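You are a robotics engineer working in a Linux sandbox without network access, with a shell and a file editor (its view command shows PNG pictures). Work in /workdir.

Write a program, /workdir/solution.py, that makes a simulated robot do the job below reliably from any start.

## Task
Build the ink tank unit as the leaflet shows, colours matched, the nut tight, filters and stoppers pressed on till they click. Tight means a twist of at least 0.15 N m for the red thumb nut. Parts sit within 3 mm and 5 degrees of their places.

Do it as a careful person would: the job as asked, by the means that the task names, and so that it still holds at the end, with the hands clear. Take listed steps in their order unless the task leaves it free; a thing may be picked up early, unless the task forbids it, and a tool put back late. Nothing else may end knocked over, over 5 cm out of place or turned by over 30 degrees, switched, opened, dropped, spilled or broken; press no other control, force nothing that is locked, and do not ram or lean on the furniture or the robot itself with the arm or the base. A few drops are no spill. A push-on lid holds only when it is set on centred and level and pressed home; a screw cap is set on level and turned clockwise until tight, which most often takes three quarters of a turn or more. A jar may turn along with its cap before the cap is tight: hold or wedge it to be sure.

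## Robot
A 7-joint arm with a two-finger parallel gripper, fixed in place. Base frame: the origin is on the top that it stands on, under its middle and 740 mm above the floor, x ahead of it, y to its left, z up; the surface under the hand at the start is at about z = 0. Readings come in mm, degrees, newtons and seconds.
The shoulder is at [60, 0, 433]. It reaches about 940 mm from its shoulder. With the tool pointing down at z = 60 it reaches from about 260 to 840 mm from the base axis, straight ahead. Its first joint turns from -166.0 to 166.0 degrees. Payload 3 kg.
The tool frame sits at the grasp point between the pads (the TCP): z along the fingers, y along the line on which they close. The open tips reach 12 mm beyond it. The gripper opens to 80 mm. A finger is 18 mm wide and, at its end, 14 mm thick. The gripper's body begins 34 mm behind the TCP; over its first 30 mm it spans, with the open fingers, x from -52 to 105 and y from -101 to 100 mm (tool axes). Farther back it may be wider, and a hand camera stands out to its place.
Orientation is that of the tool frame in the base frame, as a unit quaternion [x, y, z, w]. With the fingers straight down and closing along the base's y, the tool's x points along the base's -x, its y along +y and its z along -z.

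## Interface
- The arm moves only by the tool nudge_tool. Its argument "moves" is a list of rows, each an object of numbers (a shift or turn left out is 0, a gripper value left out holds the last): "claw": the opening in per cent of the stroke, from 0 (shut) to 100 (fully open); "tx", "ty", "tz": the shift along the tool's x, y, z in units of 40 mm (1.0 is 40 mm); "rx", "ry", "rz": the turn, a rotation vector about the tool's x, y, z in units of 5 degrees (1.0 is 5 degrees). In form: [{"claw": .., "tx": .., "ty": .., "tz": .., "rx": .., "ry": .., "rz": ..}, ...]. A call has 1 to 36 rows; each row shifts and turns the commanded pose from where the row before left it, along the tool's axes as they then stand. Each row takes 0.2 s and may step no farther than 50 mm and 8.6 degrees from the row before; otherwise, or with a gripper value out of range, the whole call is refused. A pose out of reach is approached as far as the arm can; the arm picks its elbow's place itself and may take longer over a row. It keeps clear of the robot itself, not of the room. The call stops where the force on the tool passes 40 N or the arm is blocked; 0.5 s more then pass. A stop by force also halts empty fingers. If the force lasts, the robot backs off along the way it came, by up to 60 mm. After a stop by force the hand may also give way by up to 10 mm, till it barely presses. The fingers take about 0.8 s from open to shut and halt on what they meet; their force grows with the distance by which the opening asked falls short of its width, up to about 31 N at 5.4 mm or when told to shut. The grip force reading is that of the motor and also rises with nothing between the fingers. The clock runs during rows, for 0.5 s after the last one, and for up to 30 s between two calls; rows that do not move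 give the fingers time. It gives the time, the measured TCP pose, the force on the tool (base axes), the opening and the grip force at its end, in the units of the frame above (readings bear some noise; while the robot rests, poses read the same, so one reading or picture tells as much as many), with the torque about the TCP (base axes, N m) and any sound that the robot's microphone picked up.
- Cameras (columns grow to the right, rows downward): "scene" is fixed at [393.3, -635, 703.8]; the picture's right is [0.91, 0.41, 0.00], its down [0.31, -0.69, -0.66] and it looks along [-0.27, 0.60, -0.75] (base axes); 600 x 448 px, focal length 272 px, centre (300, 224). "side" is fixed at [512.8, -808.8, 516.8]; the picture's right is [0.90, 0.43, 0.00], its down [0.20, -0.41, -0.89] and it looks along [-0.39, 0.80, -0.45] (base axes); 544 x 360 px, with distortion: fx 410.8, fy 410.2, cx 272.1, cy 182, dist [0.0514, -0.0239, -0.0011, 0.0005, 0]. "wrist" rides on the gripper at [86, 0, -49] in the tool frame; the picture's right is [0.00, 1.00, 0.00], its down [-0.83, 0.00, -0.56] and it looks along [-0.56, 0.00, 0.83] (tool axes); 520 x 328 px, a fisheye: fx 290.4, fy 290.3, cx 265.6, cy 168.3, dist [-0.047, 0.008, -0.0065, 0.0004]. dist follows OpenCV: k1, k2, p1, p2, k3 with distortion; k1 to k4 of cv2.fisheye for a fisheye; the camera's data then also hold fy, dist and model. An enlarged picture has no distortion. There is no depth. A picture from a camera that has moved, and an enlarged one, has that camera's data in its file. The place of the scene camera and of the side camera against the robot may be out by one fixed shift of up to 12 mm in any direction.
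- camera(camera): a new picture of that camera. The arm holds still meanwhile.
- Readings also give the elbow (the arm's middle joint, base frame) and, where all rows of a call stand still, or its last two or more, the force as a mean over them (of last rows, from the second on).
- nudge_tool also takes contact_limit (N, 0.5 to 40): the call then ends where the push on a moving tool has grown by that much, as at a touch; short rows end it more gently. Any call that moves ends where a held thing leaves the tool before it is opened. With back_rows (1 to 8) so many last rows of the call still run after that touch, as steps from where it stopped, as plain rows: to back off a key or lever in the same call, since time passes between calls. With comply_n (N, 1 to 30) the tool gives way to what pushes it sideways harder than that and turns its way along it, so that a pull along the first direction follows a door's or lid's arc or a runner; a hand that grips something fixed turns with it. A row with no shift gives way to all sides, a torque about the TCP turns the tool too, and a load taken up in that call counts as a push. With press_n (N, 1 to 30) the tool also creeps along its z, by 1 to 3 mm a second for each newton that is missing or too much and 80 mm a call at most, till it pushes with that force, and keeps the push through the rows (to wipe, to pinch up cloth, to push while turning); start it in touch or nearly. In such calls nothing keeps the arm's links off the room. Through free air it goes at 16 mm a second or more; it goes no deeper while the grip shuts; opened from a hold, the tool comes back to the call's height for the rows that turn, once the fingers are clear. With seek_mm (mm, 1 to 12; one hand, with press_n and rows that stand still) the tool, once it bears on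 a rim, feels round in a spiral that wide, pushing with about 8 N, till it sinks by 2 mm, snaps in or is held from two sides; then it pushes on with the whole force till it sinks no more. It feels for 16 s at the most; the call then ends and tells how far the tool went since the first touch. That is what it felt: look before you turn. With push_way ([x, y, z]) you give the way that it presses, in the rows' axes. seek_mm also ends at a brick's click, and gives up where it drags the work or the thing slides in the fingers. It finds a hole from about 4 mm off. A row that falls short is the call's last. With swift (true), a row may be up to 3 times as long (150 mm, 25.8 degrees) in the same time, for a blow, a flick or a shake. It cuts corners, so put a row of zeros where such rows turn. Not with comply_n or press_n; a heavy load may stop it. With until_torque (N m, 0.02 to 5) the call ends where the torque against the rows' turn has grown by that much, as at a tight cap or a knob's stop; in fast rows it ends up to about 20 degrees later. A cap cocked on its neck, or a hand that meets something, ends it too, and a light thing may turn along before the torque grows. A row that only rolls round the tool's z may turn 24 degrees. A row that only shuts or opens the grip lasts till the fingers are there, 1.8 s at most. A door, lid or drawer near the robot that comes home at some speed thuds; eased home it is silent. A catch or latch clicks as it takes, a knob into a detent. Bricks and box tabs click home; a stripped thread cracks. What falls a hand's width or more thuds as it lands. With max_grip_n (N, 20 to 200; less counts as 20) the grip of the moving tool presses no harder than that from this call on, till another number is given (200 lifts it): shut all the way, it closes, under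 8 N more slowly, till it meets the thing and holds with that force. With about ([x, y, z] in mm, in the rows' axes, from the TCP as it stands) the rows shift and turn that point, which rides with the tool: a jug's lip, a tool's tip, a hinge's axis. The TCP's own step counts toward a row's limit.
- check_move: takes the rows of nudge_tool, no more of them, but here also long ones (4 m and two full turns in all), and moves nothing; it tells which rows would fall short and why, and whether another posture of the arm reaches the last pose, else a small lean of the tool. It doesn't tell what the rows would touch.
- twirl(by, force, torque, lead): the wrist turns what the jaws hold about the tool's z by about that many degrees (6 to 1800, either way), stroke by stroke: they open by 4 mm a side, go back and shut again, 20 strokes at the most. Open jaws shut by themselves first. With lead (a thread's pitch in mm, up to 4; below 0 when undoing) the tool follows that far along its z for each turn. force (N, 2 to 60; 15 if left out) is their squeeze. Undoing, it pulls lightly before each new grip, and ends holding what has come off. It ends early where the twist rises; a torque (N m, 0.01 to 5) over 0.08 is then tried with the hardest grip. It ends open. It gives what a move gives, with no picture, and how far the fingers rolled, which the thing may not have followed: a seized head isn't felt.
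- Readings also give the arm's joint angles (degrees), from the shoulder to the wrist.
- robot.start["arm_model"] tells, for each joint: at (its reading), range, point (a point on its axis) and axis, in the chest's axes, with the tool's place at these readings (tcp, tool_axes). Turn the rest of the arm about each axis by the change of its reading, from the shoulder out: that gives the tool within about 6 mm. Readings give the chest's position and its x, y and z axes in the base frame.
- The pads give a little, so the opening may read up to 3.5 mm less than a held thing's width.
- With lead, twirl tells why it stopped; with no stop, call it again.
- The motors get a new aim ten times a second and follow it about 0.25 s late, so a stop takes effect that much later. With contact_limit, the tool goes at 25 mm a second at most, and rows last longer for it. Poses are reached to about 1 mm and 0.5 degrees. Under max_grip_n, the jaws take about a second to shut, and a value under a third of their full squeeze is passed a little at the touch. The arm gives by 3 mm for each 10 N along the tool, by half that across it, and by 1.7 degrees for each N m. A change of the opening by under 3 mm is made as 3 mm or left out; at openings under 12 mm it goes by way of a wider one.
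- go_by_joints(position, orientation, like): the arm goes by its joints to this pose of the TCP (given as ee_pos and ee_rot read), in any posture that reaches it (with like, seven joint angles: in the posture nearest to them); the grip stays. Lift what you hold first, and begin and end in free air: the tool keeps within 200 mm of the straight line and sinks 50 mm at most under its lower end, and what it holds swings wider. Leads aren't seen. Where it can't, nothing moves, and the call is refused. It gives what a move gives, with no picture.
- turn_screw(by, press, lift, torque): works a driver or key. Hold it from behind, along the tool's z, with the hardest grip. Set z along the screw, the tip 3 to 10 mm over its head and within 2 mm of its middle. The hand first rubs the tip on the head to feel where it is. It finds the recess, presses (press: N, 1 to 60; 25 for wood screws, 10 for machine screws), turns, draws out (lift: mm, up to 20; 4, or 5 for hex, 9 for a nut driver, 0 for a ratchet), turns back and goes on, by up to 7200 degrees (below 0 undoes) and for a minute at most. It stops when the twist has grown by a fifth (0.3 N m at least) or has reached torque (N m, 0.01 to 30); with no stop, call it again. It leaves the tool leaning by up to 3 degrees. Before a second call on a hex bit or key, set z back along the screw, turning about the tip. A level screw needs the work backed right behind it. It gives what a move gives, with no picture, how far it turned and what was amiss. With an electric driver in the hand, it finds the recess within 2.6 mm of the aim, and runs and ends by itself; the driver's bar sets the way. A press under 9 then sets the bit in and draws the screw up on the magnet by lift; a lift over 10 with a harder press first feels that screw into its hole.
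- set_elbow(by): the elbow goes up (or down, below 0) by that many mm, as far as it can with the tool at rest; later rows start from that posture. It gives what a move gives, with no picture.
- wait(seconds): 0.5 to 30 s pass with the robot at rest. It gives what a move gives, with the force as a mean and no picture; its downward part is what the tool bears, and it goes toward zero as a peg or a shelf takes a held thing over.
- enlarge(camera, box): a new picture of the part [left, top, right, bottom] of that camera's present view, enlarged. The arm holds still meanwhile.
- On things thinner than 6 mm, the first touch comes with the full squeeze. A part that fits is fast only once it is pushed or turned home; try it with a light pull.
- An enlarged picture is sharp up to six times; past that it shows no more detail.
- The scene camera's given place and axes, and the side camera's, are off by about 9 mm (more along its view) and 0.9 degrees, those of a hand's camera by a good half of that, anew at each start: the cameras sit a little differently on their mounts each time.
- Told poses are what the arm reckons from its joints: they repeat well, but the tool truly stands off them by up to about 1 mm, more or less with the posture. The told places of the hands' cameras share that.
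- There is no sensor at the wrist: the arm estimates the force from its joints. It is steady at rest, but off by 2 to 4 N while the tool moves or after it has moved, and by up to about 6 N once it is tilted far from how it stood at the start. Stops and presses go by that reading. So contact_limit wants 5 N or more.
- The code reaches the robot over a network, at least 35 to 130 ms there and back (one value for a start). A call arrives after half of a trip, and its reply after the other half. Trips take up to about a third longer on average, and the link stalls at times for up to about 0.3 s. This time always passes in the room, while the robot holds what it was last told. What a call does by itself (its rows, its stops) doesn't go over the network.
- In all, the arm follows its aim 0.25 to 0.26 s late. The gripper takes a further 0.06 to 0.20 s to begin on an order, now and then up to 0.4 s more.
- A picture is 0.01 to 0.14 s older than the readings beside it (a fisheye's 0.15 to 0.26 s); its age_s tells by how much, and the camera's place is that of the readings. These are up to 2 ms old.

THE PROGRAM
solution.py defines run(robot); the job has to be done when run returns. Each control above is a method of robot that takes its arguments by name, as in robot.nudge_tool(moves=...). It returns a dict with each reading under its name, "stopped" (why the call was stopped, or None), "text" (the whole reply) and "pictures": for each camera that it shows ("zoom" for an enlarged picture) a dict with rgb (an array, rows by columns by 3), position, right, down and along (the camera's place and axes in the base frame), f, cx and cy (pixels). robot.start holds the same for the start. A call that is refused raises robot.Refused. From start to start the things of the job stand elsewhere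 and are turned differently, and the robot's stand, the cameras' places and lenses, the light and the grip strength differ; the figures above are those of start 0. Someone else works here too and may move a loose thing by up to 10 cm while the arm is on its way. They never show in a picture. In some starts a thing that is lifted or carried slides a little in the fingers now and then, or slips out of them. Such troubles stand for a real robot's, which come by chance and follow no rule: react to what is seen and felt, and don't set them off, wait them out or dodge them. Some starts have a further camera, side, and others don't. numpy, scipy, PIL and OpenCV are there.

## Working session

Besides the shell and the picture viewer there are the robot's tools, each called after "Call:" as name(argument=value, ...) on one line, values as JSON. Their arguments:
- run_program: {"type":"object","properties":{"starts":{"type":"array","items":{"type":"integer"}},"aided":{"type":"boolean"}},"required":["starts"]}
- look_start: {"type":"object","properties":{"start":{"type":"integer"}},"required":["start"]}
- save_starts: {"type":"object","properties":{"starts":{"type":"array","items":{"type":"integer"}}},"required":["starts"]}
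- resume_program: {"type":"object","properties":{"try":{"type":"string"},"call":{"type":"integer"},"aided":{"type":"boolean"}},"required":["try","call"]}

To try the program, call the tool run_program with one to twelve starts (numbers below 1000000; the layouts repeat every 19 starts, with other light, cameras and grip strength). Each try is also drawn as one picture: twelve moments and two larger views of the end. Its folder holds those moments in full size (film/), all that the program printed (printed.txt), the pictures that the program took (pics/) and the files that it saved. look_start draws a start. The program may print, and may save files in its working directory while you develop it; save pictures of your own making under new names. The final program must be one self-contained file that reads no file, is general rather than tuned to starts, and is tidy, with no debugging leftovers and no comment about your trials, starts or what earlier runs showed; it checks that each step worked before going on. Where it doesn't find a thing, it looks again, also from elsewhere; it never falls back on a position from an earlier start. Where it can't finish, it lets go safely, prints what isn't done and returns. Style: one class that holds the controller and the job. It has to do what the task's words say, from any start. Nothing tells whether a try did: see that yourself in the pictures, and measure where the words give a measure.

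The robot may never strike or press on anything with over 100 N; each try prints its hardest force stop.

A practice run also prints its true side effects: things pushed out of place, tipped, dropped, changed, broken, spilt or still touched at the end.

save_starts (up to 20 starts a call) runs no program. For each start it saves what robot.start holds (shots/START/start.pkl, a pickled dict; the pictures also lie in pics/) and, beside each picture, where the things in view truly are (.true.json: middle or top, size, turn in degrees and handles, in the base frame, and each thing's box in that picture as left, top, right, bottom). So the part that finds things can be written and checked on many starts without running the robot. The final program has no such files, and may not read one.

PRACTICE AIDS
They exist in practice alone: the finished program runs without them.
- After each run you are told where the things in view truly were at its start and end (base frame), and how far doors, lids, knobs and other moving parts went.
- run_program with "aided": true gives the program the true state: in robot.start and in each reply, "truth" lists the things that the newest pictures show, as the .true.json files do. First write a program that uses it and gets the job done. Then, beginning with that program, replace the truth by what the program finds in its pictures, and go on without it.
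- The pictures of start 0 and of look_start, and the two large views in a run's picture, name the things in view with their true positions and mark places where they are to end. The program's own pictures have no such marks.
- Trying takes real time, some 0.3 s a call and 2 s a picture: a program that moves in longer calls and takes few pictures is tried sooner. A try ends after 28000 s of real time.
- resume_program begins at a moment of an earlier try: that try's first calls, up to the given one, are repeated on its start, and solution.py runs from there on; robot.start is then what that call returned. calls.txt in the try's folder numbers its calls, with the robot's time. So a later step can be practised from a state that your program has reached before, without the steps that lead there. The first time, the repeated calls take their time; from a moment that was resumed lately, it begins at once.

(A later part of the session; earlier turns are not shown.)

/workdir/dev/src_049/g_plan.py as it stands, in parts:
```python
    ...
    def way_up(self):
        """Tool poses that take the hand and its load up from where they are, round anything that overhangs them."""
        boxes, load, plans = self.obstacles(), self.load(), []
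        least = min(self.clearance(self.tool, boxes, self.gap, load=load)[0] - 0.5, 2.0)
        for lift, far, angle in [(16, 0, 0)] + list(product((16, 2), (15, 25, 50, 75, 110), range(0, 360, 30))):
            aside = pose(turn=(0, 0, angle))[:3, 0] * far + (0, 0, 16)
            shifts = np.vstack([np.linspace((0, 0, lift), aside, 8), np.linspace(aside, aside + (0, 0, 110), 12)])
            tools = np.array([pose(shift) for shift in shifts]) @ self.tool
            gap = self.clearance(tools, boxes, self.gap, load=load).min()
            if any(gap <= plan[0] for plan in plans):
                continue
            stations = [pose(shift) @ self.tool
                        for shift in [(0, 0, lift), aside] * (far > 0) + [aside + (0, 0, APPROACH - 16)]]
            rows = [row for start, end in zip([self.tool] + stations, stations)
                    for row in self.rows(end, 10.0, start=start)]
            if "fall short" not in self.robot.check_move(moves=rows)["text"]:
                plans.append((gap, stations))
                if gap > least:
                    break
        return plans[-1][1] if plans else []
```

Call:
run_program(starts=[120,121,122,123,124,125,126,127,128,129,130,131])

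```text
start 120: the program ran to its end; ended at 1697 s after 942 calls; force stops 0; side effects: none; picture: runs/050_start120/film.png
truly, at the start (base frame, mm): ink tank holder middle [266.0, 50.0, 53.0], turned -90.0 degrees; cyan ink tank middle [247.0, 296.0, 48.0], turned 81.0 degrees; magenta ink tank middle [415.0, 69.0, 42.0], turned -126.0 degrees; yellow ink tank middle [195.0, 240.0, 48.0], turned -90.0 degrees; black ink tank middle [371.0, 142.0, 42.0], turned 99.0 degrees; clamp bar middle [286.0, 360.0, 19.0], turned 0.0 degrees; cyan stopper middle [232.0, -395.0, 9.0], turned -91.0 degrees; cyan air filter middle [379.0, -259.0, 15.0], turned -39.0 degrees; magenta stopper middle [58.0, -204.0, 8.0], turned -102.0 degrees; magenta air filter middle [366.0, -300.0, 15.0], turned 5.0 degrees; yellow stopper middle [1.0, -199.0, 8.0], turned -149.0 degrees; yellow air filter middle [407.0, -19.0, 9.0], turned -98.0 degrees; black stopper middle [174.0, -320.0, 14.0], turned -78.0 degrees; black air filter middle [319.0, -288.0, 15.0], turned 143.0 degrees; red thumb nut middle [382.0, -218.0, 14.0], turned 23.0 degrees; ink fittings tray middle [306.0, -240.0, 8.0], turned -90.0 degrees
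truly, at the end (base frame, mm): ink tank holder middle [266.0, 49.0, 53.0], turned -90.0 degrees; cyan ink tank middle [266.0, 127.0, 51.0], turned -90.0 degrees; magenta ink tank middle [266.0, 81.0, 51.0], turned -90.0 degrees; yellow ink tank middle [266.0, 18.0, 51.0], turned -90.0 degrees; black ink tank middle [265.0, -28.0, 51.0], turned -90.0 degrees; clamp bar middle [266.0, 50.0, 90.0], turned 90.0 degrees; cyan stopper middle [250.0, 127.0, 96.0], turned -33.0 degrees; cyan air filter middle [282.0, 127.0, 97.0], turned -35.0 degrees; magenta stopper middle [250.0, 81.0, 96.0], turned -133.0 degrees; magenta air filter middle [282.0, 81.0, 97.0], turned -135.0 degrees; yellow stopper middle [250.0, 18.0, 96.0], turned 117.0 degrees; yellow air filter middle [282.0, 18.0, 97.0], turned -13.0 degrees; black stopper middle [249.0, -28.0, 96.0], turned 12.0 degrees; black air filter middle [281.0, -28.0, 97.0], turned 0.0 degrees; red thumb nut middle [266.0, 49.0, 102.0], turned 114.0 degrees; ink unit leaflet middle [582.0, 30.0, 133.0], turned -91.0 degrees
Trouble with the clamp bar: stopped in row 4: the held thing left the tool.
Trouble with the magenta filter: the held thing left the tool.
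Trouble with the cyan stopper: the cyan stopper has shifted.
The ink tank unit is built.

start 121: the program ran to its end; ended at 1645 s after 917 calls; force stops 0; side effects: none; picture: runs/050_start121/film.png
truly, at the start (base frame, mm): ink tank holder middle [266.0, 50.0, 53.0], turned -90.0 degrees; cyan ink tank middle [269.0, 240.0, 48.0], turned -90.0 degrees; magenta ink tank middle [352.0, 257.0, 48.0], turned -92.0 degrees; yellow ink tank middle [229.0, 300.0, 48.0], turned 81.0 degrees; black ink tank middle [370.0, 45.0, 42.0], turned -82.0 degrees; clamp bar middle [286.0, 360.0, 19.0], turned 0.0 degrees; cyan stopper middle [169.0, -410.0, 8.0], turned -129.0 degrees; cyan air filter middle [327.0, -331.0, 15.0], turned 68.0 degrees; magenta stopper middle [229.0, -412.0, 8.0], turned -33.0 degrees; magenta air filter middle [361.0, -211.0, 15.0], turned 105.0 degrees; yellow stopper middle [79.0, -207.0, 8.0], turned 63.0 degrees; yellow air filter middle [401.0, -9.0, 9.0], turned 161.0 degrees; black stopper middle [248.0, -357.0, 14.0], turned -79.0 degrees; black air filter middle [413.0, -263.0, 15.0], turned -81.0 degrees; red thumb nut middle [306.0, -403.0, 8.0], turned 155.0 degrees; ink unit leaflet middle [586.0, 50.0, 133.0], turned -90.0 degrees
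truly, at the end (base frame, mm): ink tank holder middle [266.0, 50.0, 53.0], turned -90.0 degrees; cyan ink tank middle [267.0, 128.0, 51.0], turned -90.0 degrees; magenta ink tank middle [267.0, 82.0, 51.0], turned -90.0 degrees; yellow ink tank middle [266.0, 18.0, 51.0], turned -90.0 degrees; black ink tank middle [266.0, -28.0, 51.0], turned -90.0 degrees; clamp bar middle [266.0, 50.0, 90.0], turned 90.0 degrees; cyan stopper middle [251.0, 128.0, 96.0], turned -51.0 degrees; cyan air filter middle [283.0, 128.0, 97.0], turned 0.0 degrees; magenta stopper middle [251.0, 82.0, 96.0], turned 22.0 degrees; magenta air filter middle [283.0, 82.0, 97.0], turned 20.0 degrees; yellow stopper middle [250.0, 18.0, 96.0], turned 11.0 degrees; yellow air filter middle [282.0, 18.0, 97.0], turned 3.0 degrees; black stopper middle [250.0, -28.0, 96.0], turned 2.0 degrees; black air filter middle [282.0, -28.0, 97.0], turned -12.0 degrees; red thumb nut middle [266.0, 50.0, 102.0], turned 22.0 degrees; ink unit leaflet middle [586.0, 50.0, 133.0], turned -90.0 degrees
Trouble with the yellow tank: the held thing left the tool.
Trouble with the black tank: stopped in row 4: the held thing left the tool.
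Trouble with the cyan stopper: the cyan stopper can't be set in as it is held.
Trouble with the yellow stopper: stopped in row 4: the held thing left the tool.
Trouble with the black stopper: the held thing left the tool.
The ink tank unit is built.

start 122: the program ran to its end; ended at 1465 s after 786 calls; force stops 0; side effects: none; picture: runs/050_start122/film.png
truly, at the start (base frame, mm): ink tank holder middle [266.0, 50.0, 53.0], turned -90.0 degrees; cyan ink tank middle [269.0, 240.0, 48.0], turned -90.0 degrees; magenta ink tank middle [411.0, -32.0, 42.0], turned -129.0 degrees; yellow ink tank middle [195.0, 240.0, 48.0], turned -90.0 degrees; black ink tank middle [397.0, 101.0, 42.0], turned 127.0 degrees; clamp bar middle [286.0, 360.0, 19.0], turned 0.0 degrees; cyan stopper middle [241.0, -250.0, 14.0], turned 42.0 degrees; cyan air filter middle [298.0, -218.0, 14.0], turned -81.0 degrees; magenta stopper middle [79.0, -407.0, 8.0], turned 91.0 degrees; magenta air filter middle [363.0, -355.0, 15.0], turned 53.0 degrees; yellow stopper middle [139.0, -215.0, 8.0], turned -103.0 degrees; yellow air filter middle [362.0, 29.0, 9.0], turned -18.0 degrees; black stopper middle [15.0, -313.0, 8.0], turned -53.0 degrees; black air filter middle [399.0, -232.0, 15.0], turned -54.0 degrees; red thumb nut middle [320.0, -307.0, 14.0], turned -122.0 degrees; ink unit leaflet middle [586.0, 50.0, 133.0], turned -90.0 degrees
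truly, at the end (base frame, mm): ink tank holder middle [266.0, 51.0, 53.0], turned -90.0 degrees; cyan ink tank middle [267.0, 129.0, 51.0], turned -90.0 degrees; magenta ink tank middle [267.0, 83.0, 51.0], turned -91.0 degrees; yellow ink tank middle [266.0, 18.0, 51.0], turned -90.0 degrees; black ink tank middle [266.0, -27.0, 51.0], turned -90.0 degrees; clamp bar middle [266.0, 52.0, 90.0], turned 89.0 degrees; cyan stopper middle [251.0, 130.0, 96.0], turned -16.0 degrees; cyan air filter middle [283.0, 129.0, 97.0], turned 12.0 degrees; magenta stopper middle [251.0, 83.0, 96.0], turned -50.0 degrees; magenta air filter middle [283.0, 83.0, 97.0], turned -135.0 degrees; yellow stopper middle [250.0, 18.0, 96.0], turned -53.0 degrees; yellow air filter middle [282.0, 18.0, 97.0], turned 1.0 degrees; black stopper middle [250.0, -27.0, 96.0], turned -44.0 degrees; black air filter middle [282.0, -27.0, 97.0], turned 10.0 degrees; red thumb nut middle [266.0, 51.0, 102.0], turned 75.0 degrees; ink unit leaflet middle [586.0, 50.0, 133.0], turned -90.0 degrees
The ink tank unit is built.

start 123: the program ran to its end; ended at 1322 s after 723 calls; force stops 0; side effects: none; picture: runs/050_start123/film.png
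truly, at the start (base frame, mm): ink tank holder middle [450.0, 266.0, 53.0], turned 0.0 degrees; cyan ink tank middle [196.0, 207.0, 48.0], turned -76.0 degrees; magenta ink tank middle [487.0, 429.0, 42.0], turned -54.0 degrees; yellow ink tank middle [260.0, 195.0, 48.0], turned 0.0 degrees; black ink tank middle [376.0, 380.0, 42.0], turned -68.0 degrees; clamp bar middle [140.0, 286.0, 19.0], turned 90.0 degrees; cyan stopper middle [690.0, 87.0, 8.0], turned 171.0 degrees; cyan air filter middle [676.0, 273.0, 15.0], turned -145.0 degrees; magenta stopper middle [687.0, 14.0, 8.0], turned 72.0 degrees; magenta air filter middle [711.0, 399.0, 15.0], turned 100.0 degrees; yellow stopper middle [825.0, 132.0, 8.0], turned -149.0 degrees; yellow air filter middle [631.0, 355.0, 15.0], turned 91.0 degrees; black stopper middle [735.0, 178.0, 14.0], turned 152.0 degrees; black air filter middle [786.0, 390.0, 15.0], turned 12.0 degrees; red thumb nut middle [778.0, 311.0, 14.0], turned -5.0 degrees
truly, at the end (base frame, mm): ink tank holder middle [449.0, 265.0, 53.0], turned 0.0 degrees; cyan ink tank middle [371.0, 266.0, 51.0], turned 0.0 degrees; magenta ink tank middle [417.0, 266.0, 51.0], turned 1.0 degrees; yellow ink tank middle [481.0, 266.0, 51.0], turned 0.0 degrees; black ink tank middle [527.0, 266.0, 51.0], turned 0.0 degrees; clamp bar middle [448.0, 266.0, 90.0], turned 180.0 degrees; cyan stopper middle [371.0, 250.0, 96.0], turned 21.0 degrees; cyan air filter middle [371.0, 282.0, 97.0], turned 79.0 degrees; magenta stopper middle [417.0, 250.0, 96.0], turned -99.0 degrees; magenta air filter middle [416.0, 282.0, 97.0], turned 95.0 degrees; yellow stopper middle [481.0, 250.0, 96.0], turned 53.0 degrees; yellow air filter middle [480.0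, 282.0, 97.0], turned 68.0 degrees; black stopper middle [527.0, 250.0, 96.0], turned -80.0 degrees; black air filter middle [527.0, 282.0, 97.0], turned 91.0 degrees; red thumb nut middle [449.0, 265.0, 102.0], turned 106.0 degrees
Trouble with the yellow filter: stopped in row 4: the held thing left the tool.
The ink tank unit is built.

start 124: the program ran to its end; ended at 1826 s after 965 calls; force stops 2, the hardest at 40 N; side effects: none; picture: runs/050_start124/film.png
truly, at the start (base frame, mm): ink tank holder middle [266.0, 250.0, 53.0], turned -90.0 degrees; cyan ink tank middle [269.0, 440.0, 48.0], turned -90.0 degrees; magenta ink tank middle [387.0, 238.0, 42.0], turned 72.0 degrees; yellow ink tank middle [195.0, 440.0, 48.0], turned -90.0 degrees; black ink tank middle [343.0, 440.0, 48.0], turned -90.0 degrees; clamp bar middle [286.0, 560.0, 19.0], turned 0.0 degrees; cyan stopper middle [226.0, -132.0, 14.0], turned 170.0 degrees; cyan air filter middle [306.0, -191.0, 15.0], turned -128.0 degrees; magenta stopper middle [234.0, -3.0, 14.0], turned -145.0 degrees; magenta air filter middle [317.0, -152.0, 14.0], turned 71.0 degrees; yellow air filter middle [388.0, 310.0, 9.0], turned -95.0 degrees; black stopper middle [229.0, -196.0, 15.0], turned 91.0 degrees; black air filter middle [264.0, -134.0, 15.0], turned 92.0 degrees; red thumb nut middle [338.0, -51.0, 14.0], turned -118.0 degrees; ink unit leaflet middle [586.0, 250.0, 133.0], turned -90.0 degrees; ink fittings tray middle [302.0, -65.0, 8.0], turned -92.0 degrees
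truly, at the end (base frame, mm): ink tank holder middle [266.0, 249.0, 53.0], turned -90.0 degrees; cyan ink tank middle [266.0, 327.0, 51.0], turned -90.0 degrees; magenta ink tank middle [266.0, 281.0, 51.0], turned -90.0 degrees; yellow ink tank middle [266.0, 216.0, 51.0], turned -90.0 degrees; black ink tank middle [266.0, 171.0, 51.0], turned -90.0 degrees; clamp bar middle [266.0, 248.0, 90.0], turned -90.0 degrees; cyan stopper middle [250.0, 327.0, 96.0], turned 56.0 degrees; cyan air filter middle [282.0, 327.0, 97.0], turned 35.0 degrees; magenta stopper middle [250.0, 281.0, 96.0], turned 148.0 degrees; magenta air filter middle [282.0, 281.0, 97.0], turned 23.0 degrees; yellow stopper middle [250.0, 216.0, 96.0], turned 105.0 degrees; yellow air filter middle [282.0, 216.0, 97.0], turned -23.0 degrees; black stopper middle [250.0, 171.0, 96.0], turned 11.0 degrees; black air filter middle [282.0, 171.0, 97.0], turned -2.0 degrees; red thumb nut middle [266.0, 249.0, 102.0], turned -13.0 degrees; ink unit leaflet middle [586.0, 250.0, 133.0], turned -90.0 degrees
Trouble with the yellow stopper: the held thing left the tool.
Trouble with the yellow stopper: the yellow stopper is no longer where it was.
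Trouble with the black stopper: stopped in row 16: the force on the tool passed its limit at 40 N (the readings are from after the stop).
Trouble with the black stopper: the black stopper can't be set in as it is held.
Trouble with the black stopper: stopped in row 15: the force on the tool passed its limit at 40 N (the readings are from after the stop).
Trouble with the black stopper: the black stopper can't be set in as it is held.
The ink tank unit is built.

start 125: the program ran to its end; ended at 1774 s after 958 calls; force stops 0; side effects: none; picture: runs/050_start125/film.png
truly, at the start (base frame, mm): ink tank holder middle [266.0, 150.0, 53.0], turned -90.0 degrees; cyan ink tank middle [222.0, 408.0, 48.0], turned -167.0 degrees; magenta ink tank middle [366.0, 156.0, 42.0], turned -62.0 degrees; yellow ink tank middle [195.0, 340.0, 48.0], turned -90.0 degrees; black ink tank middle [320.0, 336.0, 48.0], turned -61.0 degrees; clamp bar middle [286.0, 460.0, 19.0], turned 0.0 degrees; cyan stopper middle [240.0, -137.0, 14.0], turned 36.0 degrees; cyan air filter middle [352.0, -119.0, 15.0], turned 126.0 degrees; magenta stopper middle [175.0, -103.0, 14.0], turned 8.0 degrees; magenta air filter middle [346.0, -298.0, 10.0], turned -34.0 degrees; yellow stopper middle [207.0, -339.0, 8.0], turned 60.0 degrees; yellow air filter middle [397.0, 64.0, 9.0], turned -83.0 degrees; black stopper middle [103.0, -202.0, 8.0], turned 99.0 degrees; black air filter middle [428.0, -91.0, 15.0], turned 173.0 degrees; red thumb nut middle [351.0, -215.0, 14.0], turned -60.0 degrees; ink fittings tray middle [306.0, -140.0, 8.0], turned -90.0 degrees
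truly, at the end (base frame, mm): ink tank holder middle [265.0, 150.0, 53.0], turned -90.0 degrees; cyan ink tank middle [265.0, 228.0, 51.0], turned -90.0 degrees; magenta ink tank middle [265.0, 183.0, 51.0], turned -90.0 degrees; yellow ink tank middle [264.0, 118.0, 52.0], turned -90.0 degrees; black ink tank middle [265.0, 73.0, 52.0], turned -90.0 degrees; clamp bar middle [264.0, 150.0, 90.0], turned 90.0 degrees; cyan stopper middle [249.0, 228.0, 96.0], turned -22.0 degrees; cyan air filter middle [281.0, 228.0, 98.0], turned 11.0 degrees; magenta stopper middle [249.0, 183.0, 96.0], turned 143.0 degrees; magenta air filter middle [281.0, 183.0, 98.0], turned -39.0 degrees; yellow stopper middle [248.0, 118.0, 96.0], turned -39.0 degrees; yellow air filter middle [280.0, 118.0, 98.0], turned -45.0 degrees; black stopper middle [249.0, 73.0, 96.0], turned -1.0 degrees; black air filter middle [281.0, 73.0, 98.0], turned 1.0 degrees; red thumb nut middle [265.0, 150.0, 102.0], turned 175.0 degrees; ink unit leaflet middle [581.0, 158.0, 133.0], turned -91.0 degrees
Trouble with the magenta stopper: the magenta stopper has shifted.
The ink tank unit is built.

start 126: the program ran to its end; ended at 1288 s after 700 calls; force stops 0; side effects: none; picture: runs/050_start126/film.png
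truly, at the start (base frame, mm): ink tank holder middle [450.0, 266.0, 53.0], turned 0.0 degrees; cyan ink tank middle [260.0, 269.0, 48.0], turned 0.0 degrees; magenta ink tank middle [246.0, 392.0, 48.0], turned -28.0 degrees; yellow ink tank middle [260.0, 195.0, 48.0], turned 0.0 degrees; black ink tank middle [386.0, 401.0, 42.0], turned 14.0 degrees; clamp bar middle [140.0, 286.0, 19.0], turned 90.0 degrees; cyan stopper middle [798.0, 142.0, 8.0], turned -53.0 degrees; cyan air filter middle [718.0, 299.0, 14.0], turned -88.0 degrees; magenta stopper middle [862.0, 237.0, 14.0], turned -1.0 degrees; magenta air filter middle [806.0, 359.0, 14.0], turned 12.0 degrees; yellow stopper middle [705.0, 231.0, 14.0], turned 72.0 degrees; yellow air filter middle [491.0, 356.0, 9.0], turned -153.0 degrees; black stopper middle [746.0, 122.0, 8.0], turned -3.0 degrees; black air filter middle [690.0, 394.0, 14.0], turned -60.0 degrees; red thumb nut middle [833.0, 313.0, 14.0], turned 68.0 degrees; ink unit leaflet middle [439.0, 583.0, 133.0], turned 0.0 degrees
truly, at the end (base frame, mm): ink tank holder middle [448.0, 264.0, 53.0], turned 1.0 degrees; cyan ink tank middle [371.0, 263.0, 51.0], turned 1.0 degrees; magenta ink tank middle [417.0, 264.0, 51.0], turned 1.0 degrees; yellow ink tank middle [480.0, 264.0, 51.0], turned 0.0 degrees; black ink tank middle [526.0, 264.0, 51.0], turned 1.0 degrees; clamp bar middle [448.0, 264.0, 90.0], turned -180.0 degrees; cyan stopper middle [371.0, 247.0, 96.0], turned 79.0 degrees; cyan air filter middle [371.0, 279.0, 97.0], turned 78.0 degrees; magenta stopper middle [417.0, 248.0, 96.0], turned -134.0 degrees; magenta air filter middle [416.0, 280.0, 97.0], turned 59.0 degrees; yellow stopper middle [480.0,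 248.0, 96.0], turned -34.0 degrees; yellow air filter middle [480.0, 280.0, 97.0], turned 105.0 degrees; black stopper middle [527.0, 248.0, 96.0], turned -70.0 degrees; black air filter middle [526.0, 280.0, 97.0], turned 69.0 degrees; red thumb nut middle [448.0, 264.0, 102.0], turned 0.0 degrees
The ink tank unit is built.

start 127: the program ran to its end; ended at 1497 s after 815 calls; force stops 0; side effects: none; picture: runs/050_start127/film.png
truly, at the start (base frame, mm): ink tank holder middle [266.0, 50.0, 53.0], turned -90.0 degrees; cyan ink tank middle [107.0, 308.0, 42.0], turned -20.0 degrees; magenta ink tank middle [370.0, 99.0, 42.0], turned 15.0 degrees; yellow ink tank middle [240.0, 306.0, 48.0], turned 158.0 degrees; black ink tank middle [443.0, -1.0, 42.0], turned 141.0 degrees; clamp bar middle [286.0, 360.0, 19.0], turned 0.0 degrees; cyan stopper middle [188.0, -341.0, 14.0], turned -86.0 degrees; cyan air filter middle [325.0, -188.0, 14.0], turned 149.0 degrees; magenta stopper middle [244.0, -187.0, 14.0], turned -35.0 degrees; magenta air filter middle [400.0, -182.0, 14.0], turned -90.0 degrees; yellow stopper middle [61.0, -235.0, 8.0], turned -109.0 degrees; yellow air filter middle [358.0, 37.0, 9.0], turned 39.0 degrees; black stopper middle [164.0, -171.0, 14.0], turned -147.0 degrees; black air filter middle [349.0, -237.0, 14.0], turned -69.0 degrees; red thumb nut middle [389.0, -259.0, 14.0], turned 126.0 degrees; ink unit leaflet middle [586.0, 50.0, 133.0], turned -90.0 degrees
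truly, at the end (base frame, mm): ink tank holder middle [267.0, 50.0, 53.0], turned -90.0 degrees; cyan ink tank middle [267.0, 128.0, 51.0], turned -90.0 degrees; magenta ink tank middle [267.0, 82.0, 51.0], turned -90.0 degrees; yellow ink tank middle [267.0, 18.0, 51.0], turned -90.0 degrees; black ink tank middle [266.0, -28.0, 51.0], turned -90.0 degrees; clamp bar middle [266.0, 51.0, 90.0], turned 90.0 degrees; cyan stopper middle [251.0, 128.0, 96.0], turned 102.0 degrees; cyan air filter middle [283.0, 128.0, 97.0], turned -2.0 degrees; magenta stopper middle [251.0, 82.0, 96.0], turned 20.0 degrees; magenta air filter middle [283.0, 83.0, 97.0], turned 22.0 degrees; yellow stopper middle [251.0, 18.0, 96.0], turned 165.0 degrees; yellow air filter middle [283.0, 18.0, 97.0], turned 4.0 degrees; black stopper middle [250.0, -28.0, 96.0], turned 35.0 degrees; black air filter middle [282.0, -28.0, 97.0], turned -13.0 degrees; red thumb nut middle [267.0, 50.0, 102.0], turned -48.0 degrees; ink unit leaflet middle [586.0, 50.0, 133.0], turned -90.0 degrees
The ink tank unit is built.

start 128: the program ran to its end; ended at 1328 s after 736 calls; force stops 0; side effects: none; picture: runs/050_start128/film.png
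truly, at the start (base frame, mm): ink tank holder middle [436.0, -59.0, 53.0], turned -45.0 degrees; cyan ink tank middle [303.0, 77.0, 48.0], turned -45.0 degrees; magenta ink tank middle [515.0, 28.0, 42.0], turned -167.0 degrees; yellow ink tank middle [260.0, 117.0, 48.0], turned -56.0 degrees; black ink tank middle [459.0, 76.0, 42.0], turned -140.0 degrees; clamp bar middle [230.0, 174.0, 19.0], turned 45.0 degrees; cyan stopper middle [451.0, -338.0, 8.0], turned 145.0 degrees; cyan air filter middle [706.0, -264.0, 15.0], turned -146.0 degrees; magenta stopper middle [669.0, -387.0, 14.0], turned 68.0 degrees; magenta air filter middle [786.0, -267.0, 14.0], turned 155.0 degrees; yellow stopper middle [702.0, -407.0, 14.0], turned 61.0 degrees; yellow air filter middle [613.0, 10.0, 9.0], turned -168.0 degrees; black stopper middle [565.0, -452.0, 8.0], turned 160.0 degrees; black air filter middle [768.0, -306.0, 14.0], turned 136.0 degrees; red thumb nut middle [666.0, -246.0, 14.0], turned -179.0 degrees; ink unit leaflet middle [662.0, 167.0, 133.0], turned -45.0 degrees
truly, at the end (base frame, mm): ink tank holder middle [382.0, -83.0, 53.0], turned -46.0 degrees; cyan ink tank middle [329.0, -27.0, 51.0], turned -46.0 degrees; magenta ink tank middle [361.0, -60.0, 51.0], turned -47.0 degrees; yellow ink tank middle [405.0, -106.0, 51.0], turned -46.0 degrees; black ink tank middle [436.0, -139.0, 51.0], turned -46.0 degrees; clamp bar middle [383.0, -83.0, 90.0], turned -47.0 degrees; cyan stopper middle [318.0, -38.0, 96.0], turned 45.0 degrees; cyan air filter middle [341.0, -16.0, 97.0], turned 32.0 degrees; magenta stopper middle [349.0, -71.0, 96.0], turned -1.0 degrees; magenta air filter middle [372.0, -49.0, 97.0], turned 68.0 degrees; yellow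 stopper middle [393.0, -117.0, 96.0], turned -105.0 degrees; yellow air filter middle [416.0, -95.0, 97.0], turned 45.0 degrees; black stopper middle [425.0, -150.0, 96.0], turned 63.0 degrees; black air filter middle [448.0, -128.0, 97.0], turned 54.0 degrees; red thumb nut middle [382.0, -83.0, 102.0], turned -115.0 degrees
Trouble with the cyan tank: the unit is no longer where it was.
Trouble with the black tank: stopped in row 4: the held thing left the tool.
The ink tank unit is built.

start 129: the program ran to its end; ended at 1344 s after 729 calls; force stops 0; side effects: none; picture: runs/050_start129/film.png
truly, at the start (base frame, mm): ink tank holder middle [266.0, 50.0, 53.0], turned -90.0 degrees; cyan ink tank middle [269.0, 240.0, 48.0], turned -90.0 degrees; magenta ink tank middle [381.0, -40.0, 42.0], turned -159.0 degrees; yellow ink tank middle [195.0, 240.0, 48.0], turned -90.0 degrees; black ink tank middle [390.0, 122.0, 42.0], turned 108.0 degrees; clamp bar middle [286.0, 360.0, 19.0], turned 0.0 degrees; cyan stopper middle [97.0, -408.0, 8.0], turned 25.0 degrees; cyan air filter middle [328.0, -349.0, 15.0], turned 166.0 degrees; magenta stopper middle [52.0, -347.0, 8.0], turned 21.0 degrees; magenta air filter middle [365.0, -366.0, 15.0], turned 112.0 degrees; yellow stopper middle [245.0, -276.0, 14.0], turned 75.0 degrees; yellow air filter middle [371.0, 32.0, 9.0], turned -148.0 degrees; black stopper middle [172.0, -187.0, 14.0], turned -168.0 degrees; black air filter middle [264.0, -74.0, 8.0], turned 90.0 degrees; red thumb nut middle [398.0, -265.0, 14.0], turned 142.0 degrees; ink fittings tray middle [306.0, -240.0, 8.0], turned -90.0 degrees
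truly, at the end (base frame, mm): ink tank holder middle [267.0, 50.0, 53.0], turned -90.0 degrees; cyan ink tank middle [266.0, 128.0, 51.0], turned -90.0 degrees; magenta ink tank middle [267.0, 81.0, 51.0], turned -90.0 degrees; yellow ink tank middle [267.0, 17.0, 52.0], turned -90.0 degrees; black ink tank middle [267.0, -28.0, 52.0], turned -90.0 degrees; clamp bar middle [267.0, 49.0, 90.0], turned 90.0 degrees; cyan stopper middle [250.0, 128.0, 96.0], turned 2.0 degrees; cyan air filter middle [282.0, 128.0, 98.0], turned -10.0 degrees; magenta stopper middle [251.0, 81.0, 96.0], turned -137.0 degrees; magenta air filter middle [283.0, 81.0, 98.0], turned -1.0 degrees; yellow stopper middle [251.0, 17.0, 96.0], turned 179.0 degrees; yellow air filter middle [283.0, 17.0, 97.0], turned -11.0 degrees; black stopper middle [251.0, -28.0, 96.0], turned -11.0 degrees; black air filter middle [283.0, -28.0, 98.0], turned 151.0 degrees; red thumb nut middle [267.0, 50.0, 102.0], turned 36.0 degrees; ink unit leaflet middle [586.0, 50.0, 133.0], turned -90.0 degrees
The ink tank unit is built.

start 130: the program ran to its end; ended at 1348 s after 737 calls; force stops 0; side effects: none; picture: runs/050_start130/film.png
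truly, at the start (base frame, mm): ink tank holder middle [450.0, 266.0, 53.0], turned 0.0 degrees; cyan ink tank middle [260.0, 269.0, 48.0], turned 0.0 degrees; magenta ink tank middle [237.0, 380.0, 48.0], turned -48.0 degrees; yellow ink tank middle [260.0, 195.0, 48.0], turned 0.0 degrees; black ink tank middle [412.0, 401.0, 42.0], turned 107.0 degrees; clamp bar middle [140.0, 286.0, 19.0], turned 90.0 degrees; cyan stopper middle [862.0, 252.0, 14.0], turned -110.0 degrees; cyan air filter middle [813.0, 339.0, 15.0], turned -51.0 degrees; magenta stopper middle [754.0, 94.0, 8.0], turned 101.0 degrees; magenta air filter middle [713.0, 319.0, 15.0], turned -52.0 degrees; yellow stopper middle [702.0, 149.0, 15.0], turned 165.0 degrees; yellow air filter middle [620.0, 422.0, 15.0], turned -85.0 degrees; black stopper middle [791.0, 181.0, 14.0], turned -78.0 degrees; black air filter middle [777.0, 323.0, 15.0], turned 112.0 degrees; red thumb nut middle [726.0, 424.0, 14.0], turned 8.0 degrees; ink fittings tray middle [740.0, 306.0, 8.0], turned 12.0 degrees
truly, at the end (base frame, mm): ink tank holder middle [449.0, 265.0, 53.0], turned 0.0 degrees; cyan ink tank middle [371.0, 264.0, 51.0], turned 0.0 degrees; magenta ink tank middle [418.0, 264.0, 51.0], turned 0.0 degrees; yellow ink tank middle [481.0, 264.0, 51.0], turned 0.0 degrees; black ink tank middle [528.0, 264.0, 51.0], turned 0.0 degrees; clamp bar middle [450.0, 264.0, 90.0], turned -179.0 degrees; cyan stopper middle [371.0, 248.0, 96.0], turned 102.0 degrees; cyan air filter middle [371.0, 280.0, 97.0], turned 145.0 degrees; magenta stopper middle [417.0, 248.0, 96.0], turned -102.0 degrees; magenta air filter middle [418.0, 280.0, 97.0], turned 110.0 degrees; yellow stopper middle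 [481.0, 248.0, 96.0], turned -81.0 degrees; yellow air filter middle [481.0, 280.0, 97.0], turned 92.0 degrees; black stopper middle [528.0, 248.0, 96.0], turned -8.0 degrees; black air filter middle [528.0, 280.0, 97.0], turned 2.0 degrees; red thumb nut middle [449.0, 265.0, 102.0], turned 115.0 degrees
Trouble with the cyan filter: the cyan filter is no longer where it was.
The ink tank unit is built.

start 131: the program ran to its end; ended at 1401 s after 780 calls; force stops 0; side effects: none; picture: runs/050_start131/film.png
truly, at the start (base frame, mm): ink tank holder middle [266.0, 50.0, 53.0], turned -90.0 degrees; cyan ink tank middle [228.0, 305.0, 48.0], turned 41.0 degrees; magenta ink tank middle [387.0, 271.0, 48.0], turned -118.0 degrees; yellow ink tank middle [195.0, 240.0, 48.0], turned -90.0 degrees; black ink tank middle [368.0, 124.0, 42.0], turned 39.0 degrees; clamp bar middle [286.0, 360.0, 19.0], turned 0.0 degrees; cyan stopper middle [141.0, -377.0, 8.0], turned 16.0 degrees; cyan air filter middle [370.0, -178.0, 15.0], turned 141.0 degrees; magenta stopper middle [56.0, -165.0, 8.0], turned -23.0 degrees; magenta air filter middle [351.0, -352.0, 15.0], turned 172.0 degrees; yellow stopper middle [52.0, -265.0, 8.0], turned -144.0 degrees; yellow air filter middle [402.0, -3.0, 9.0], turned 169.0 degrees; black stopper middle [241.0, -333.0, 14.0], turned -76.0 degrees; black air filter middle [317.0, -360.0, 15.0], turned -21.0 degrees; red thumb nut middle [409.0, -222.0, 14.0], turned -65.0 degrees; ink unit leaflet middle [586.0, 50.0, 133.0], turned -90.0 degrees
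truly, at the end (base frame, mm): ink tank holder middle [266.0, 50.0, 53.0], turned -90.0 degrees; cyan ink tank middle [265.0, 127.0, 51.0], turned -90.0 degrees; magenta ink tank middle [265.0, 82.0, 51.0], turned -90.0 degrees; yellow ink tank middle [266.0, 17.0, 51.0], turned -90.0 degrees; black ink tank middle [266.0, -28.0, 51.0], turned -90.0 degrees; clamp bar middle [265.0, 50.0, 90.0], turned 90.0 degrees; cyan stopper middle [249.0, 127.0, 96.0], turned 1.0 degrees; cyan air filter middle [281.0, 127.0, 97.0], turned -12.0 degrees; magenta stopper middle [249.0, 82.0, 96.0], turned -63.0 degrees; magenta air filter middle [281.0, 82.0, 97.0], turned -32.0 degrees; yellow stopper middle [250.0, 17.0, 96.0], turned 134.0 degrees; yellow air filter middle [282.0, 18.0, 97.0], turned -1.0 degrees; black stopper middle [250.0, -28.0, 96.0], turned 13.0 degrees; black air filter middle [282.0, -29.0, 97.0], turned 10.0 degrees; red thumb nut middle [266.0, 50.0, 102.0], turned -63.0 degrees; ink unit leaflet middle [586.0, 50.0, 133.0], turned -90.0 degrees
The ink tank unit is built.
```

```bash
cd /workdir; cp solution.py dev/solution_050.py; ls runs/050_start124 runs/050_start124/film; grep -n "passed its limit" runs/050_start124/calls.txt | cut -c1-300; wc -l runs/050_start124/calls.txt
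```

```text
runs/050_start124:
calls.txt
film
film.png
pics
printed.txt
solution.py

runs/050_start124/film:
00_0s.png
01_60s.png
02_94s.png
03_190s.png
04_291s.png
05_404s.png
06_564s.png
07_833s.png
08_1147s.png
09_1339s.png
10_1588s.png
11_1826s.png
965 runs/050_start124/calls.txt
```

View /workdir/runs/050_start124/film.png

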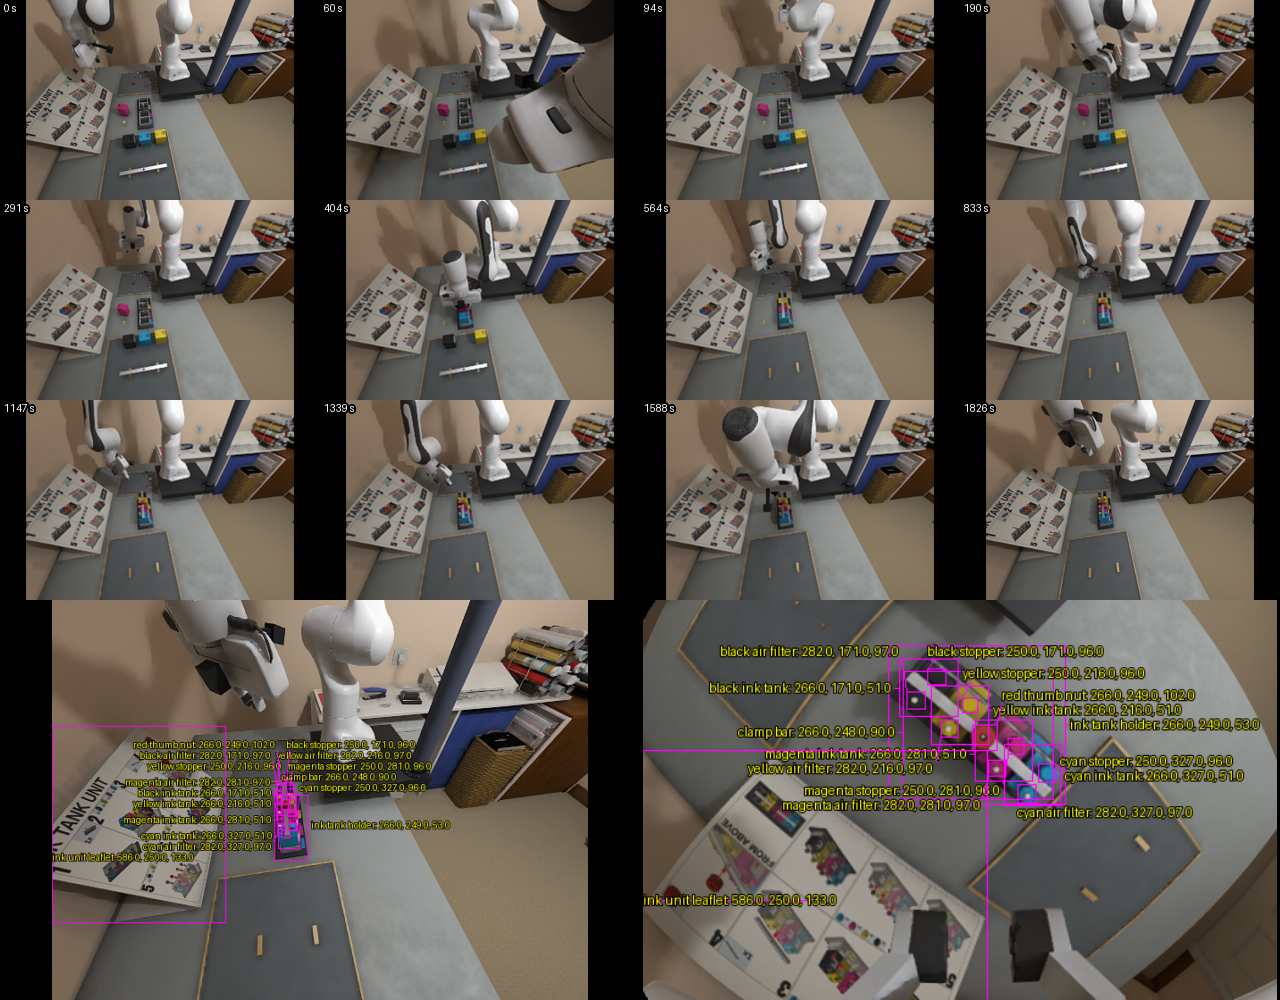

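View /workdir/runs/050_start128/film.png

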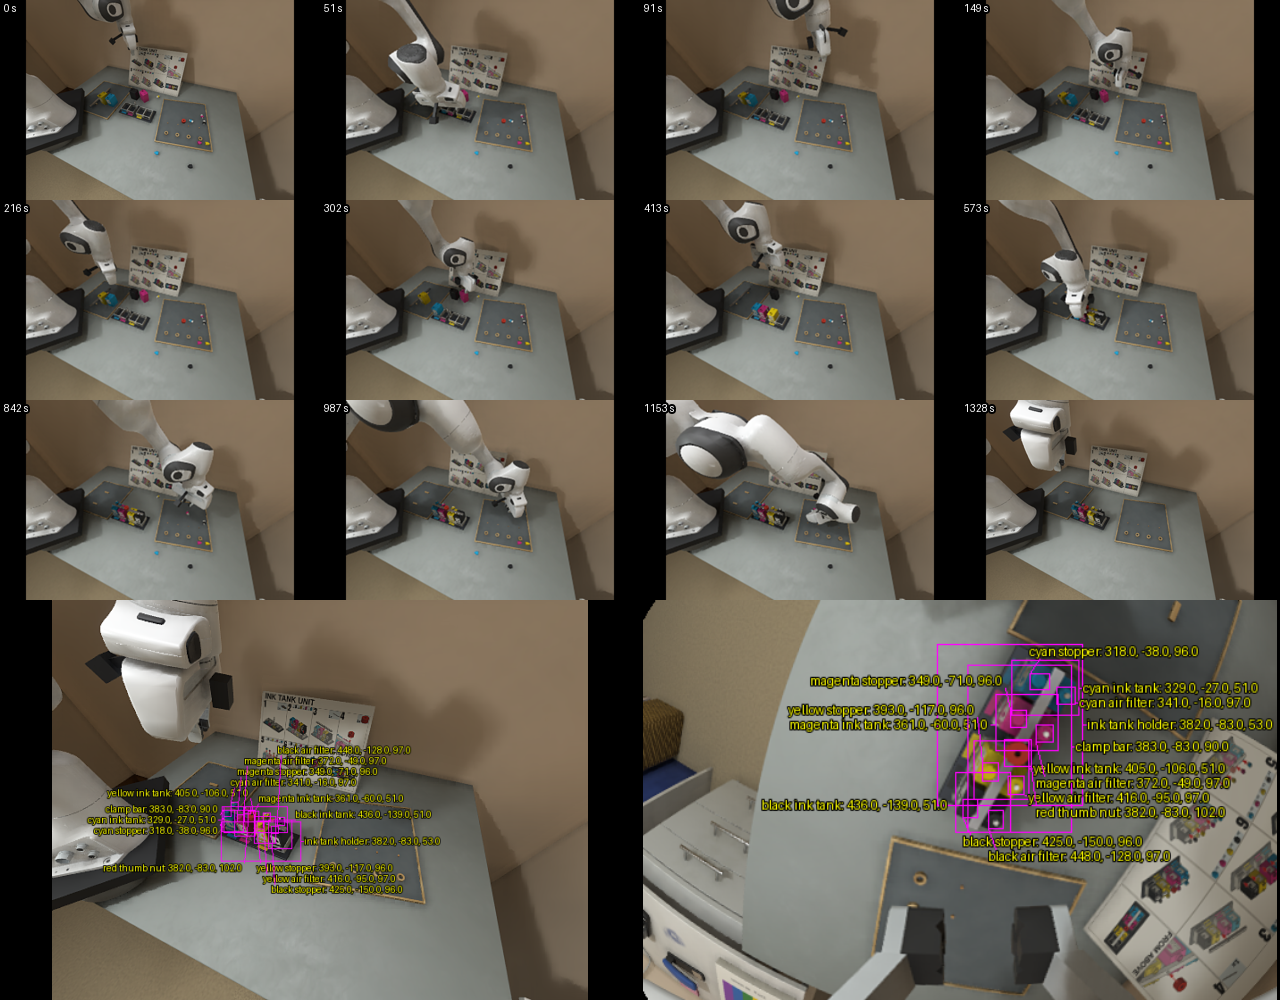

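```bash
cd /workdir; head -5 runs/050_start124/calls.txt | cut -c1-300; grep -n -i "stop\|limit" runs/050_start124/calls.txt | tail -40 | cut -c1-260; ls runs/050_start124/pics | tail -5; ls runs/050_start124/pics | wc -l
```

```text
1 1.6 s go_by_joints
2 2.8 s nudge_tool
3 3.8 s wait
4 3.9 s enlarge
5 5.0 s nudge_tool
988_zoom.png
991_zoom.json
991_zoom.png
995_zoom.json
995_zoom.png
332
```

```bash
cd /workdir; for r in 047_start88 048_start94; do grep -n -B14 -A6 "passed its limit" runs/$r/log.txt | cut -c1-260 | head -40; done
```

```text
487-   #627 go_by_joints {} [697.7 304.3 147.7] F [-1.7 -1.4 -2.6] gap 0.0  heard: thud | stopped: the held thing left the tool 'thud'
488-!! Trouble with the yellow stopper: the held thing left the tool.
489-  RECOVER
490-== yellow stopper call 630 t 1165 cpu 200
491-  sight320 examine yellow stopper ['0.93/5.4', '0.90/5.1', '0.41/0.1'] [687.3 294.6  13.7] axis [-0.  0. -1.]  0.5s
492-  fit321 examine yellow stopper share 0.90 ev 5.2 moved [-0.1 -0.  -0. ] [ 0. -0. -0.] 
493-  fit322 examine fittings tray share 0.59 ev 1.2 moved [-0.3  0.  -0. ] [ 0.  -0.   0.1] 
494-  fit323 examine tank tray share 0.00 ev -0.0 moved [0. 0. 0.] [ 0. -0. -0.] 
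495-  take324 None 0.1s
496-  take325 cost 6.1 w 16 tool z [0.25, -0.7, -0.67] at [686.4 296.8  21.7] part in hand [ 4.7  0.  -0.9] 3.8s
497-  fit326 close_on yellow stopper share 0.70 ev 2.0 moved [ 0.2 -0.6 -0. ] [0. 0. 0.] 
498-   #643 nudge_tool {'contact_limit': 7.0} [686.5 296.2  20.8] F [-1.7  0.4  0.7] gap 24.0   
499-  lower left 0.0
500-   #644 nudge_tool {} [686.5 296.1  20.8] F [-1.9  0.2 -0.2] gap 13.8   
501:   #652 nudge_tool {'contact_limit': 7.0} [255.4 388.3  20.9] F [-0.2  0.7  1.1] gap 13.8 [  55.   43.    4.  128.   42.   31. -162.] stops so far: 1, the hardest at 40 N | stopped in row 16: the force on the tool passed its limit at 40 N (the readings are
502:!! Trouble with the yellow stopper: stopped in row 16: the force on the tool passed its limit at 40 N (the readings are from after the stop).
503-  RECOVER
504-== yellow stopper call 655 t 1205 cpu 207
505-  sight327 examine holder ['0.69/11.3', '0.68/11.3', '0.26/-5.3'] [449.5 266.2  14. ] axis [0. 0. 1.]  22.0s
506-  fit328 examine holder share 0.64 ev 9.5 moved [ 0.3 -0.1 -0. ] [ 0.  -0.   0.1] 
507-  fit329 examine fittings tray share 0.80 ev 8.3 moved [-0.2  0.2 -0. ] [ 0.   0.  -0.1] 
508-  fit330 examine tank tray share 0.81 ev 7.4 moved [-1.4 -1.  -0.1] [-0.  0.  0.] 
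55-  fit52 examine tank tray share 0.92 ev 6.9 moved [ 0.2  1.  -0. ] [0. 0. 0.] 
56-  fit53 watch_tanks magenta tank share 0.84 ev 3.9 moved [-0.2  1.5  2.1] [-0.1  0.1 -0.6] 
57-  fit54 watch_tanks yellow tank share 0.81 ev 4.5 moved [-0.1 -0.2 -0. ] [-0.2 -0.2 -0.2] 
58-  fit55 watch_tanks black tank share 0.81 ev 4.3 moved [-0.4  1.9 -2.5] [-0.2  0.5 -0.4] 
59-  take56 cost 6.4 w 50 tool z [0.0, 0.0, -1.0] at [209.7 268.9  80.6] part in hand [-0.   0.  74.3] 0.1s
60-  fit57 close_on cyan tank share 0.64 ev 3.5 moved [ 2.1  0.  -0. ] [ 0.  -0.  -0.6] 
61-   #100 nudge_tool {'contact_limit': 7.0} [211.6 268.9  81.1] F [0.7 0.2 2.3] gap 58.1   
62-  lower left 0.0
63-   #101 nudge_tool {} [211.5 268.8  81.2] F [0.5 0.1 1.7] gap 49.3   
64-  fit58 check_grip cyan tank share 0.83 ev 6.6 moved [-1.4  0.2 -1.2] [0.1 0.9 0.7] 
65-  fit59 sight_unit holder share 0.86 ev 6.3 moved [-0.1  0.5 -0.5] [-0. -0. -0.] 
66-  fit60 sight_unit holder share 0.86 ev 6.3 moved [-0.1  0.5 -0.5] [-0. -0. -0.] 
67-   #111 nudge_tool {'contact_limit': 7.0} [323.5 266.7 107.7] F [-0.5  0.   0.5] gap 49.3   
68-  lower left 0.0
69:   #112 nudge_tool {'contact_limit': 7.0} [322.7 266.7  85.5] F [ 0.9 -0.9  0.5] gap 49.3 [ 47.  27.  -2. 155.  -2.  -2.  48.] stops so far: 1, the hardest at 40 N | stopped in row 8: the force on the tool passed its limit at 40 N (the readings are from aft
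70:!! Trouble with the cyan tank: stopped in row 8: the force on the tool passed its limit at 40 N (the readings are from after the stop).
71-  RECOVER
72-== cyan tank call 117 t 217 cpu 114
73-  sight61 examine holder ['0.86/14.1', '0.37/-1.0', '0.36/-1.2'] [399.8 266.2  14.5] axis [ 0. -0.  1.]  6.1s
74-  fit62 examine holder share 0.82 ev 13.0 moved [ 0.4  0.2 -0. ] [ 0.  0. -0.] 
75-  fit63 examine fittings tray share 0.92 ev 7.2 moved [-0.3  1.7 -0. ] [ 0.  -0.  -0.1] 
76-  fit64 examine tank tray share 0.92 ev 6.1 moved [ 0.3 -2.4 -0. ] [-0. -0. -0.] 
```

```bash
cd /workdir; sed -n '830,965p' runs/050_start124/calls.txt | awk '{printf "%s:%s(%s) ", $1,$4,$2} END{print ""}' | sed 's/nudge_tool/N/g; s/go_by_joints/G/g; s/enlarge/E/g; s/wait/w/g; s/check_move/C/g'
```

```text
830:w(1588.2) 831:G(1592.9) 832:G(1595.4) 833:G(1597.9) 834:G(1599.2) 835:N(1602.7) 836:w(1603.9) 837:C(1604.0) 838:N(1605.5) 839:G(1606.9) 840:G(1609.9) 841:G(1613.0) 842:w(1614.0) 843:E(1614.1) 844:G(1616.9) 845:G(1619.7) 846:w(1620.7) 847:E(1620.8) 848:w(1639.7) 849:G(1643.0) 850:G(1644.9) 851:N(1648.8) 852:N(1649.7) 853:N(1651.2) 854:G(1652.9) 855:w(1654.1) 856:E(1654.2) 857:G(1658.4) 858:w(1659.5) 859:E(1659.6) 860:N(1664.9) 861:G(1669.8) 862:w(1670.8) 863:E(1670.9) 864:N(1671.7) 865:N(1674.4) 866:N(1675.3) 867:w(1676.4) 868:C(1676.5) 869:N(1677.8) 870:G(1680.1) 871:N(1683.8) 872:N(1684.8) 873:N(1686.4) 874:G(1687.9) 875:w(1689.0) 876:E(1689.0) 877:G(1693.2) 878:w(1694.2) 879:E(1694.3) 880:N(1698.8) 881:G(1700.4) 882:w(1701.5) 883:E(1701.5) 884:N(1702.3) 885:N(1705.0) 886:N(1706.0) 887:w(1707.0) 888:C(1707.1) 889:N(1708.4) 890:G(1712.3) 891:G(1715.2) 892:G(1716.4) 893:N(1720.4) 894:N(1721.3) 895:N(1722.7) 896:G(1724.3) 897:w(1725.3) 898:E(1725.4) 899:G(1729.2) 900:w(1730.3) 901:E(1730.3)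 902:N(1732.0) 903:G(1732.9) 904:G(1736.0) 905:w(1737.0) 906:E(1737.1) 907:N(1737.9) 908:N(1740.6) 909:N(1741.8) 910:w(1742.8) 911:C(1742.9) 912:N(1744.5) 913:G(1746.0) 914:G(1748.5) 915:G(1751.0) 916:G(1752.0) 917:w(1753.1) 918:E(1753.1) 919:w(1754.6) 920:E(1754.7) 921:N(1756.0) 922:N(1758.8) 923:N(1760.6) 924:N(1766.8) 925:N(1767.7) 926:N(1769.0) 927:G(1770.0) 928:G(1772.7) 929:G(1775.4) 930:G(1776.2) 931:w(1777.2) 932:E(1777.3) 933:G(1780.9) 934:w(1782.0) 935:E(1782.0) 936:N(1784.9) 937:G(1787.6) 938:w(1788.7) 939:E(1788.7) 940:N(1789.5) 941:N(1792.2) 942:N(1793.2) 943:w(1794.2) 944:C(1794.3) 945:N(1795.6) 946:G(1797.7) 947:G(1799.5) 948:G(1801.2) 949:G(1803.0) 950:w(1804.0) 951:E(1804.2) 952:w(1805.3) 953:E(1805.4) 954:N(1807.1) 955:N(1809.5) 956:N(1811.2) 957:N(1813.3) 958:N(1814.4) 959:N(1815.8) 960:w(1816.8) 961:C(1816.9) 962:N(1819.8) 963:G(1821.9) 964:G(1823.7) 965:G(1825.5) 
```

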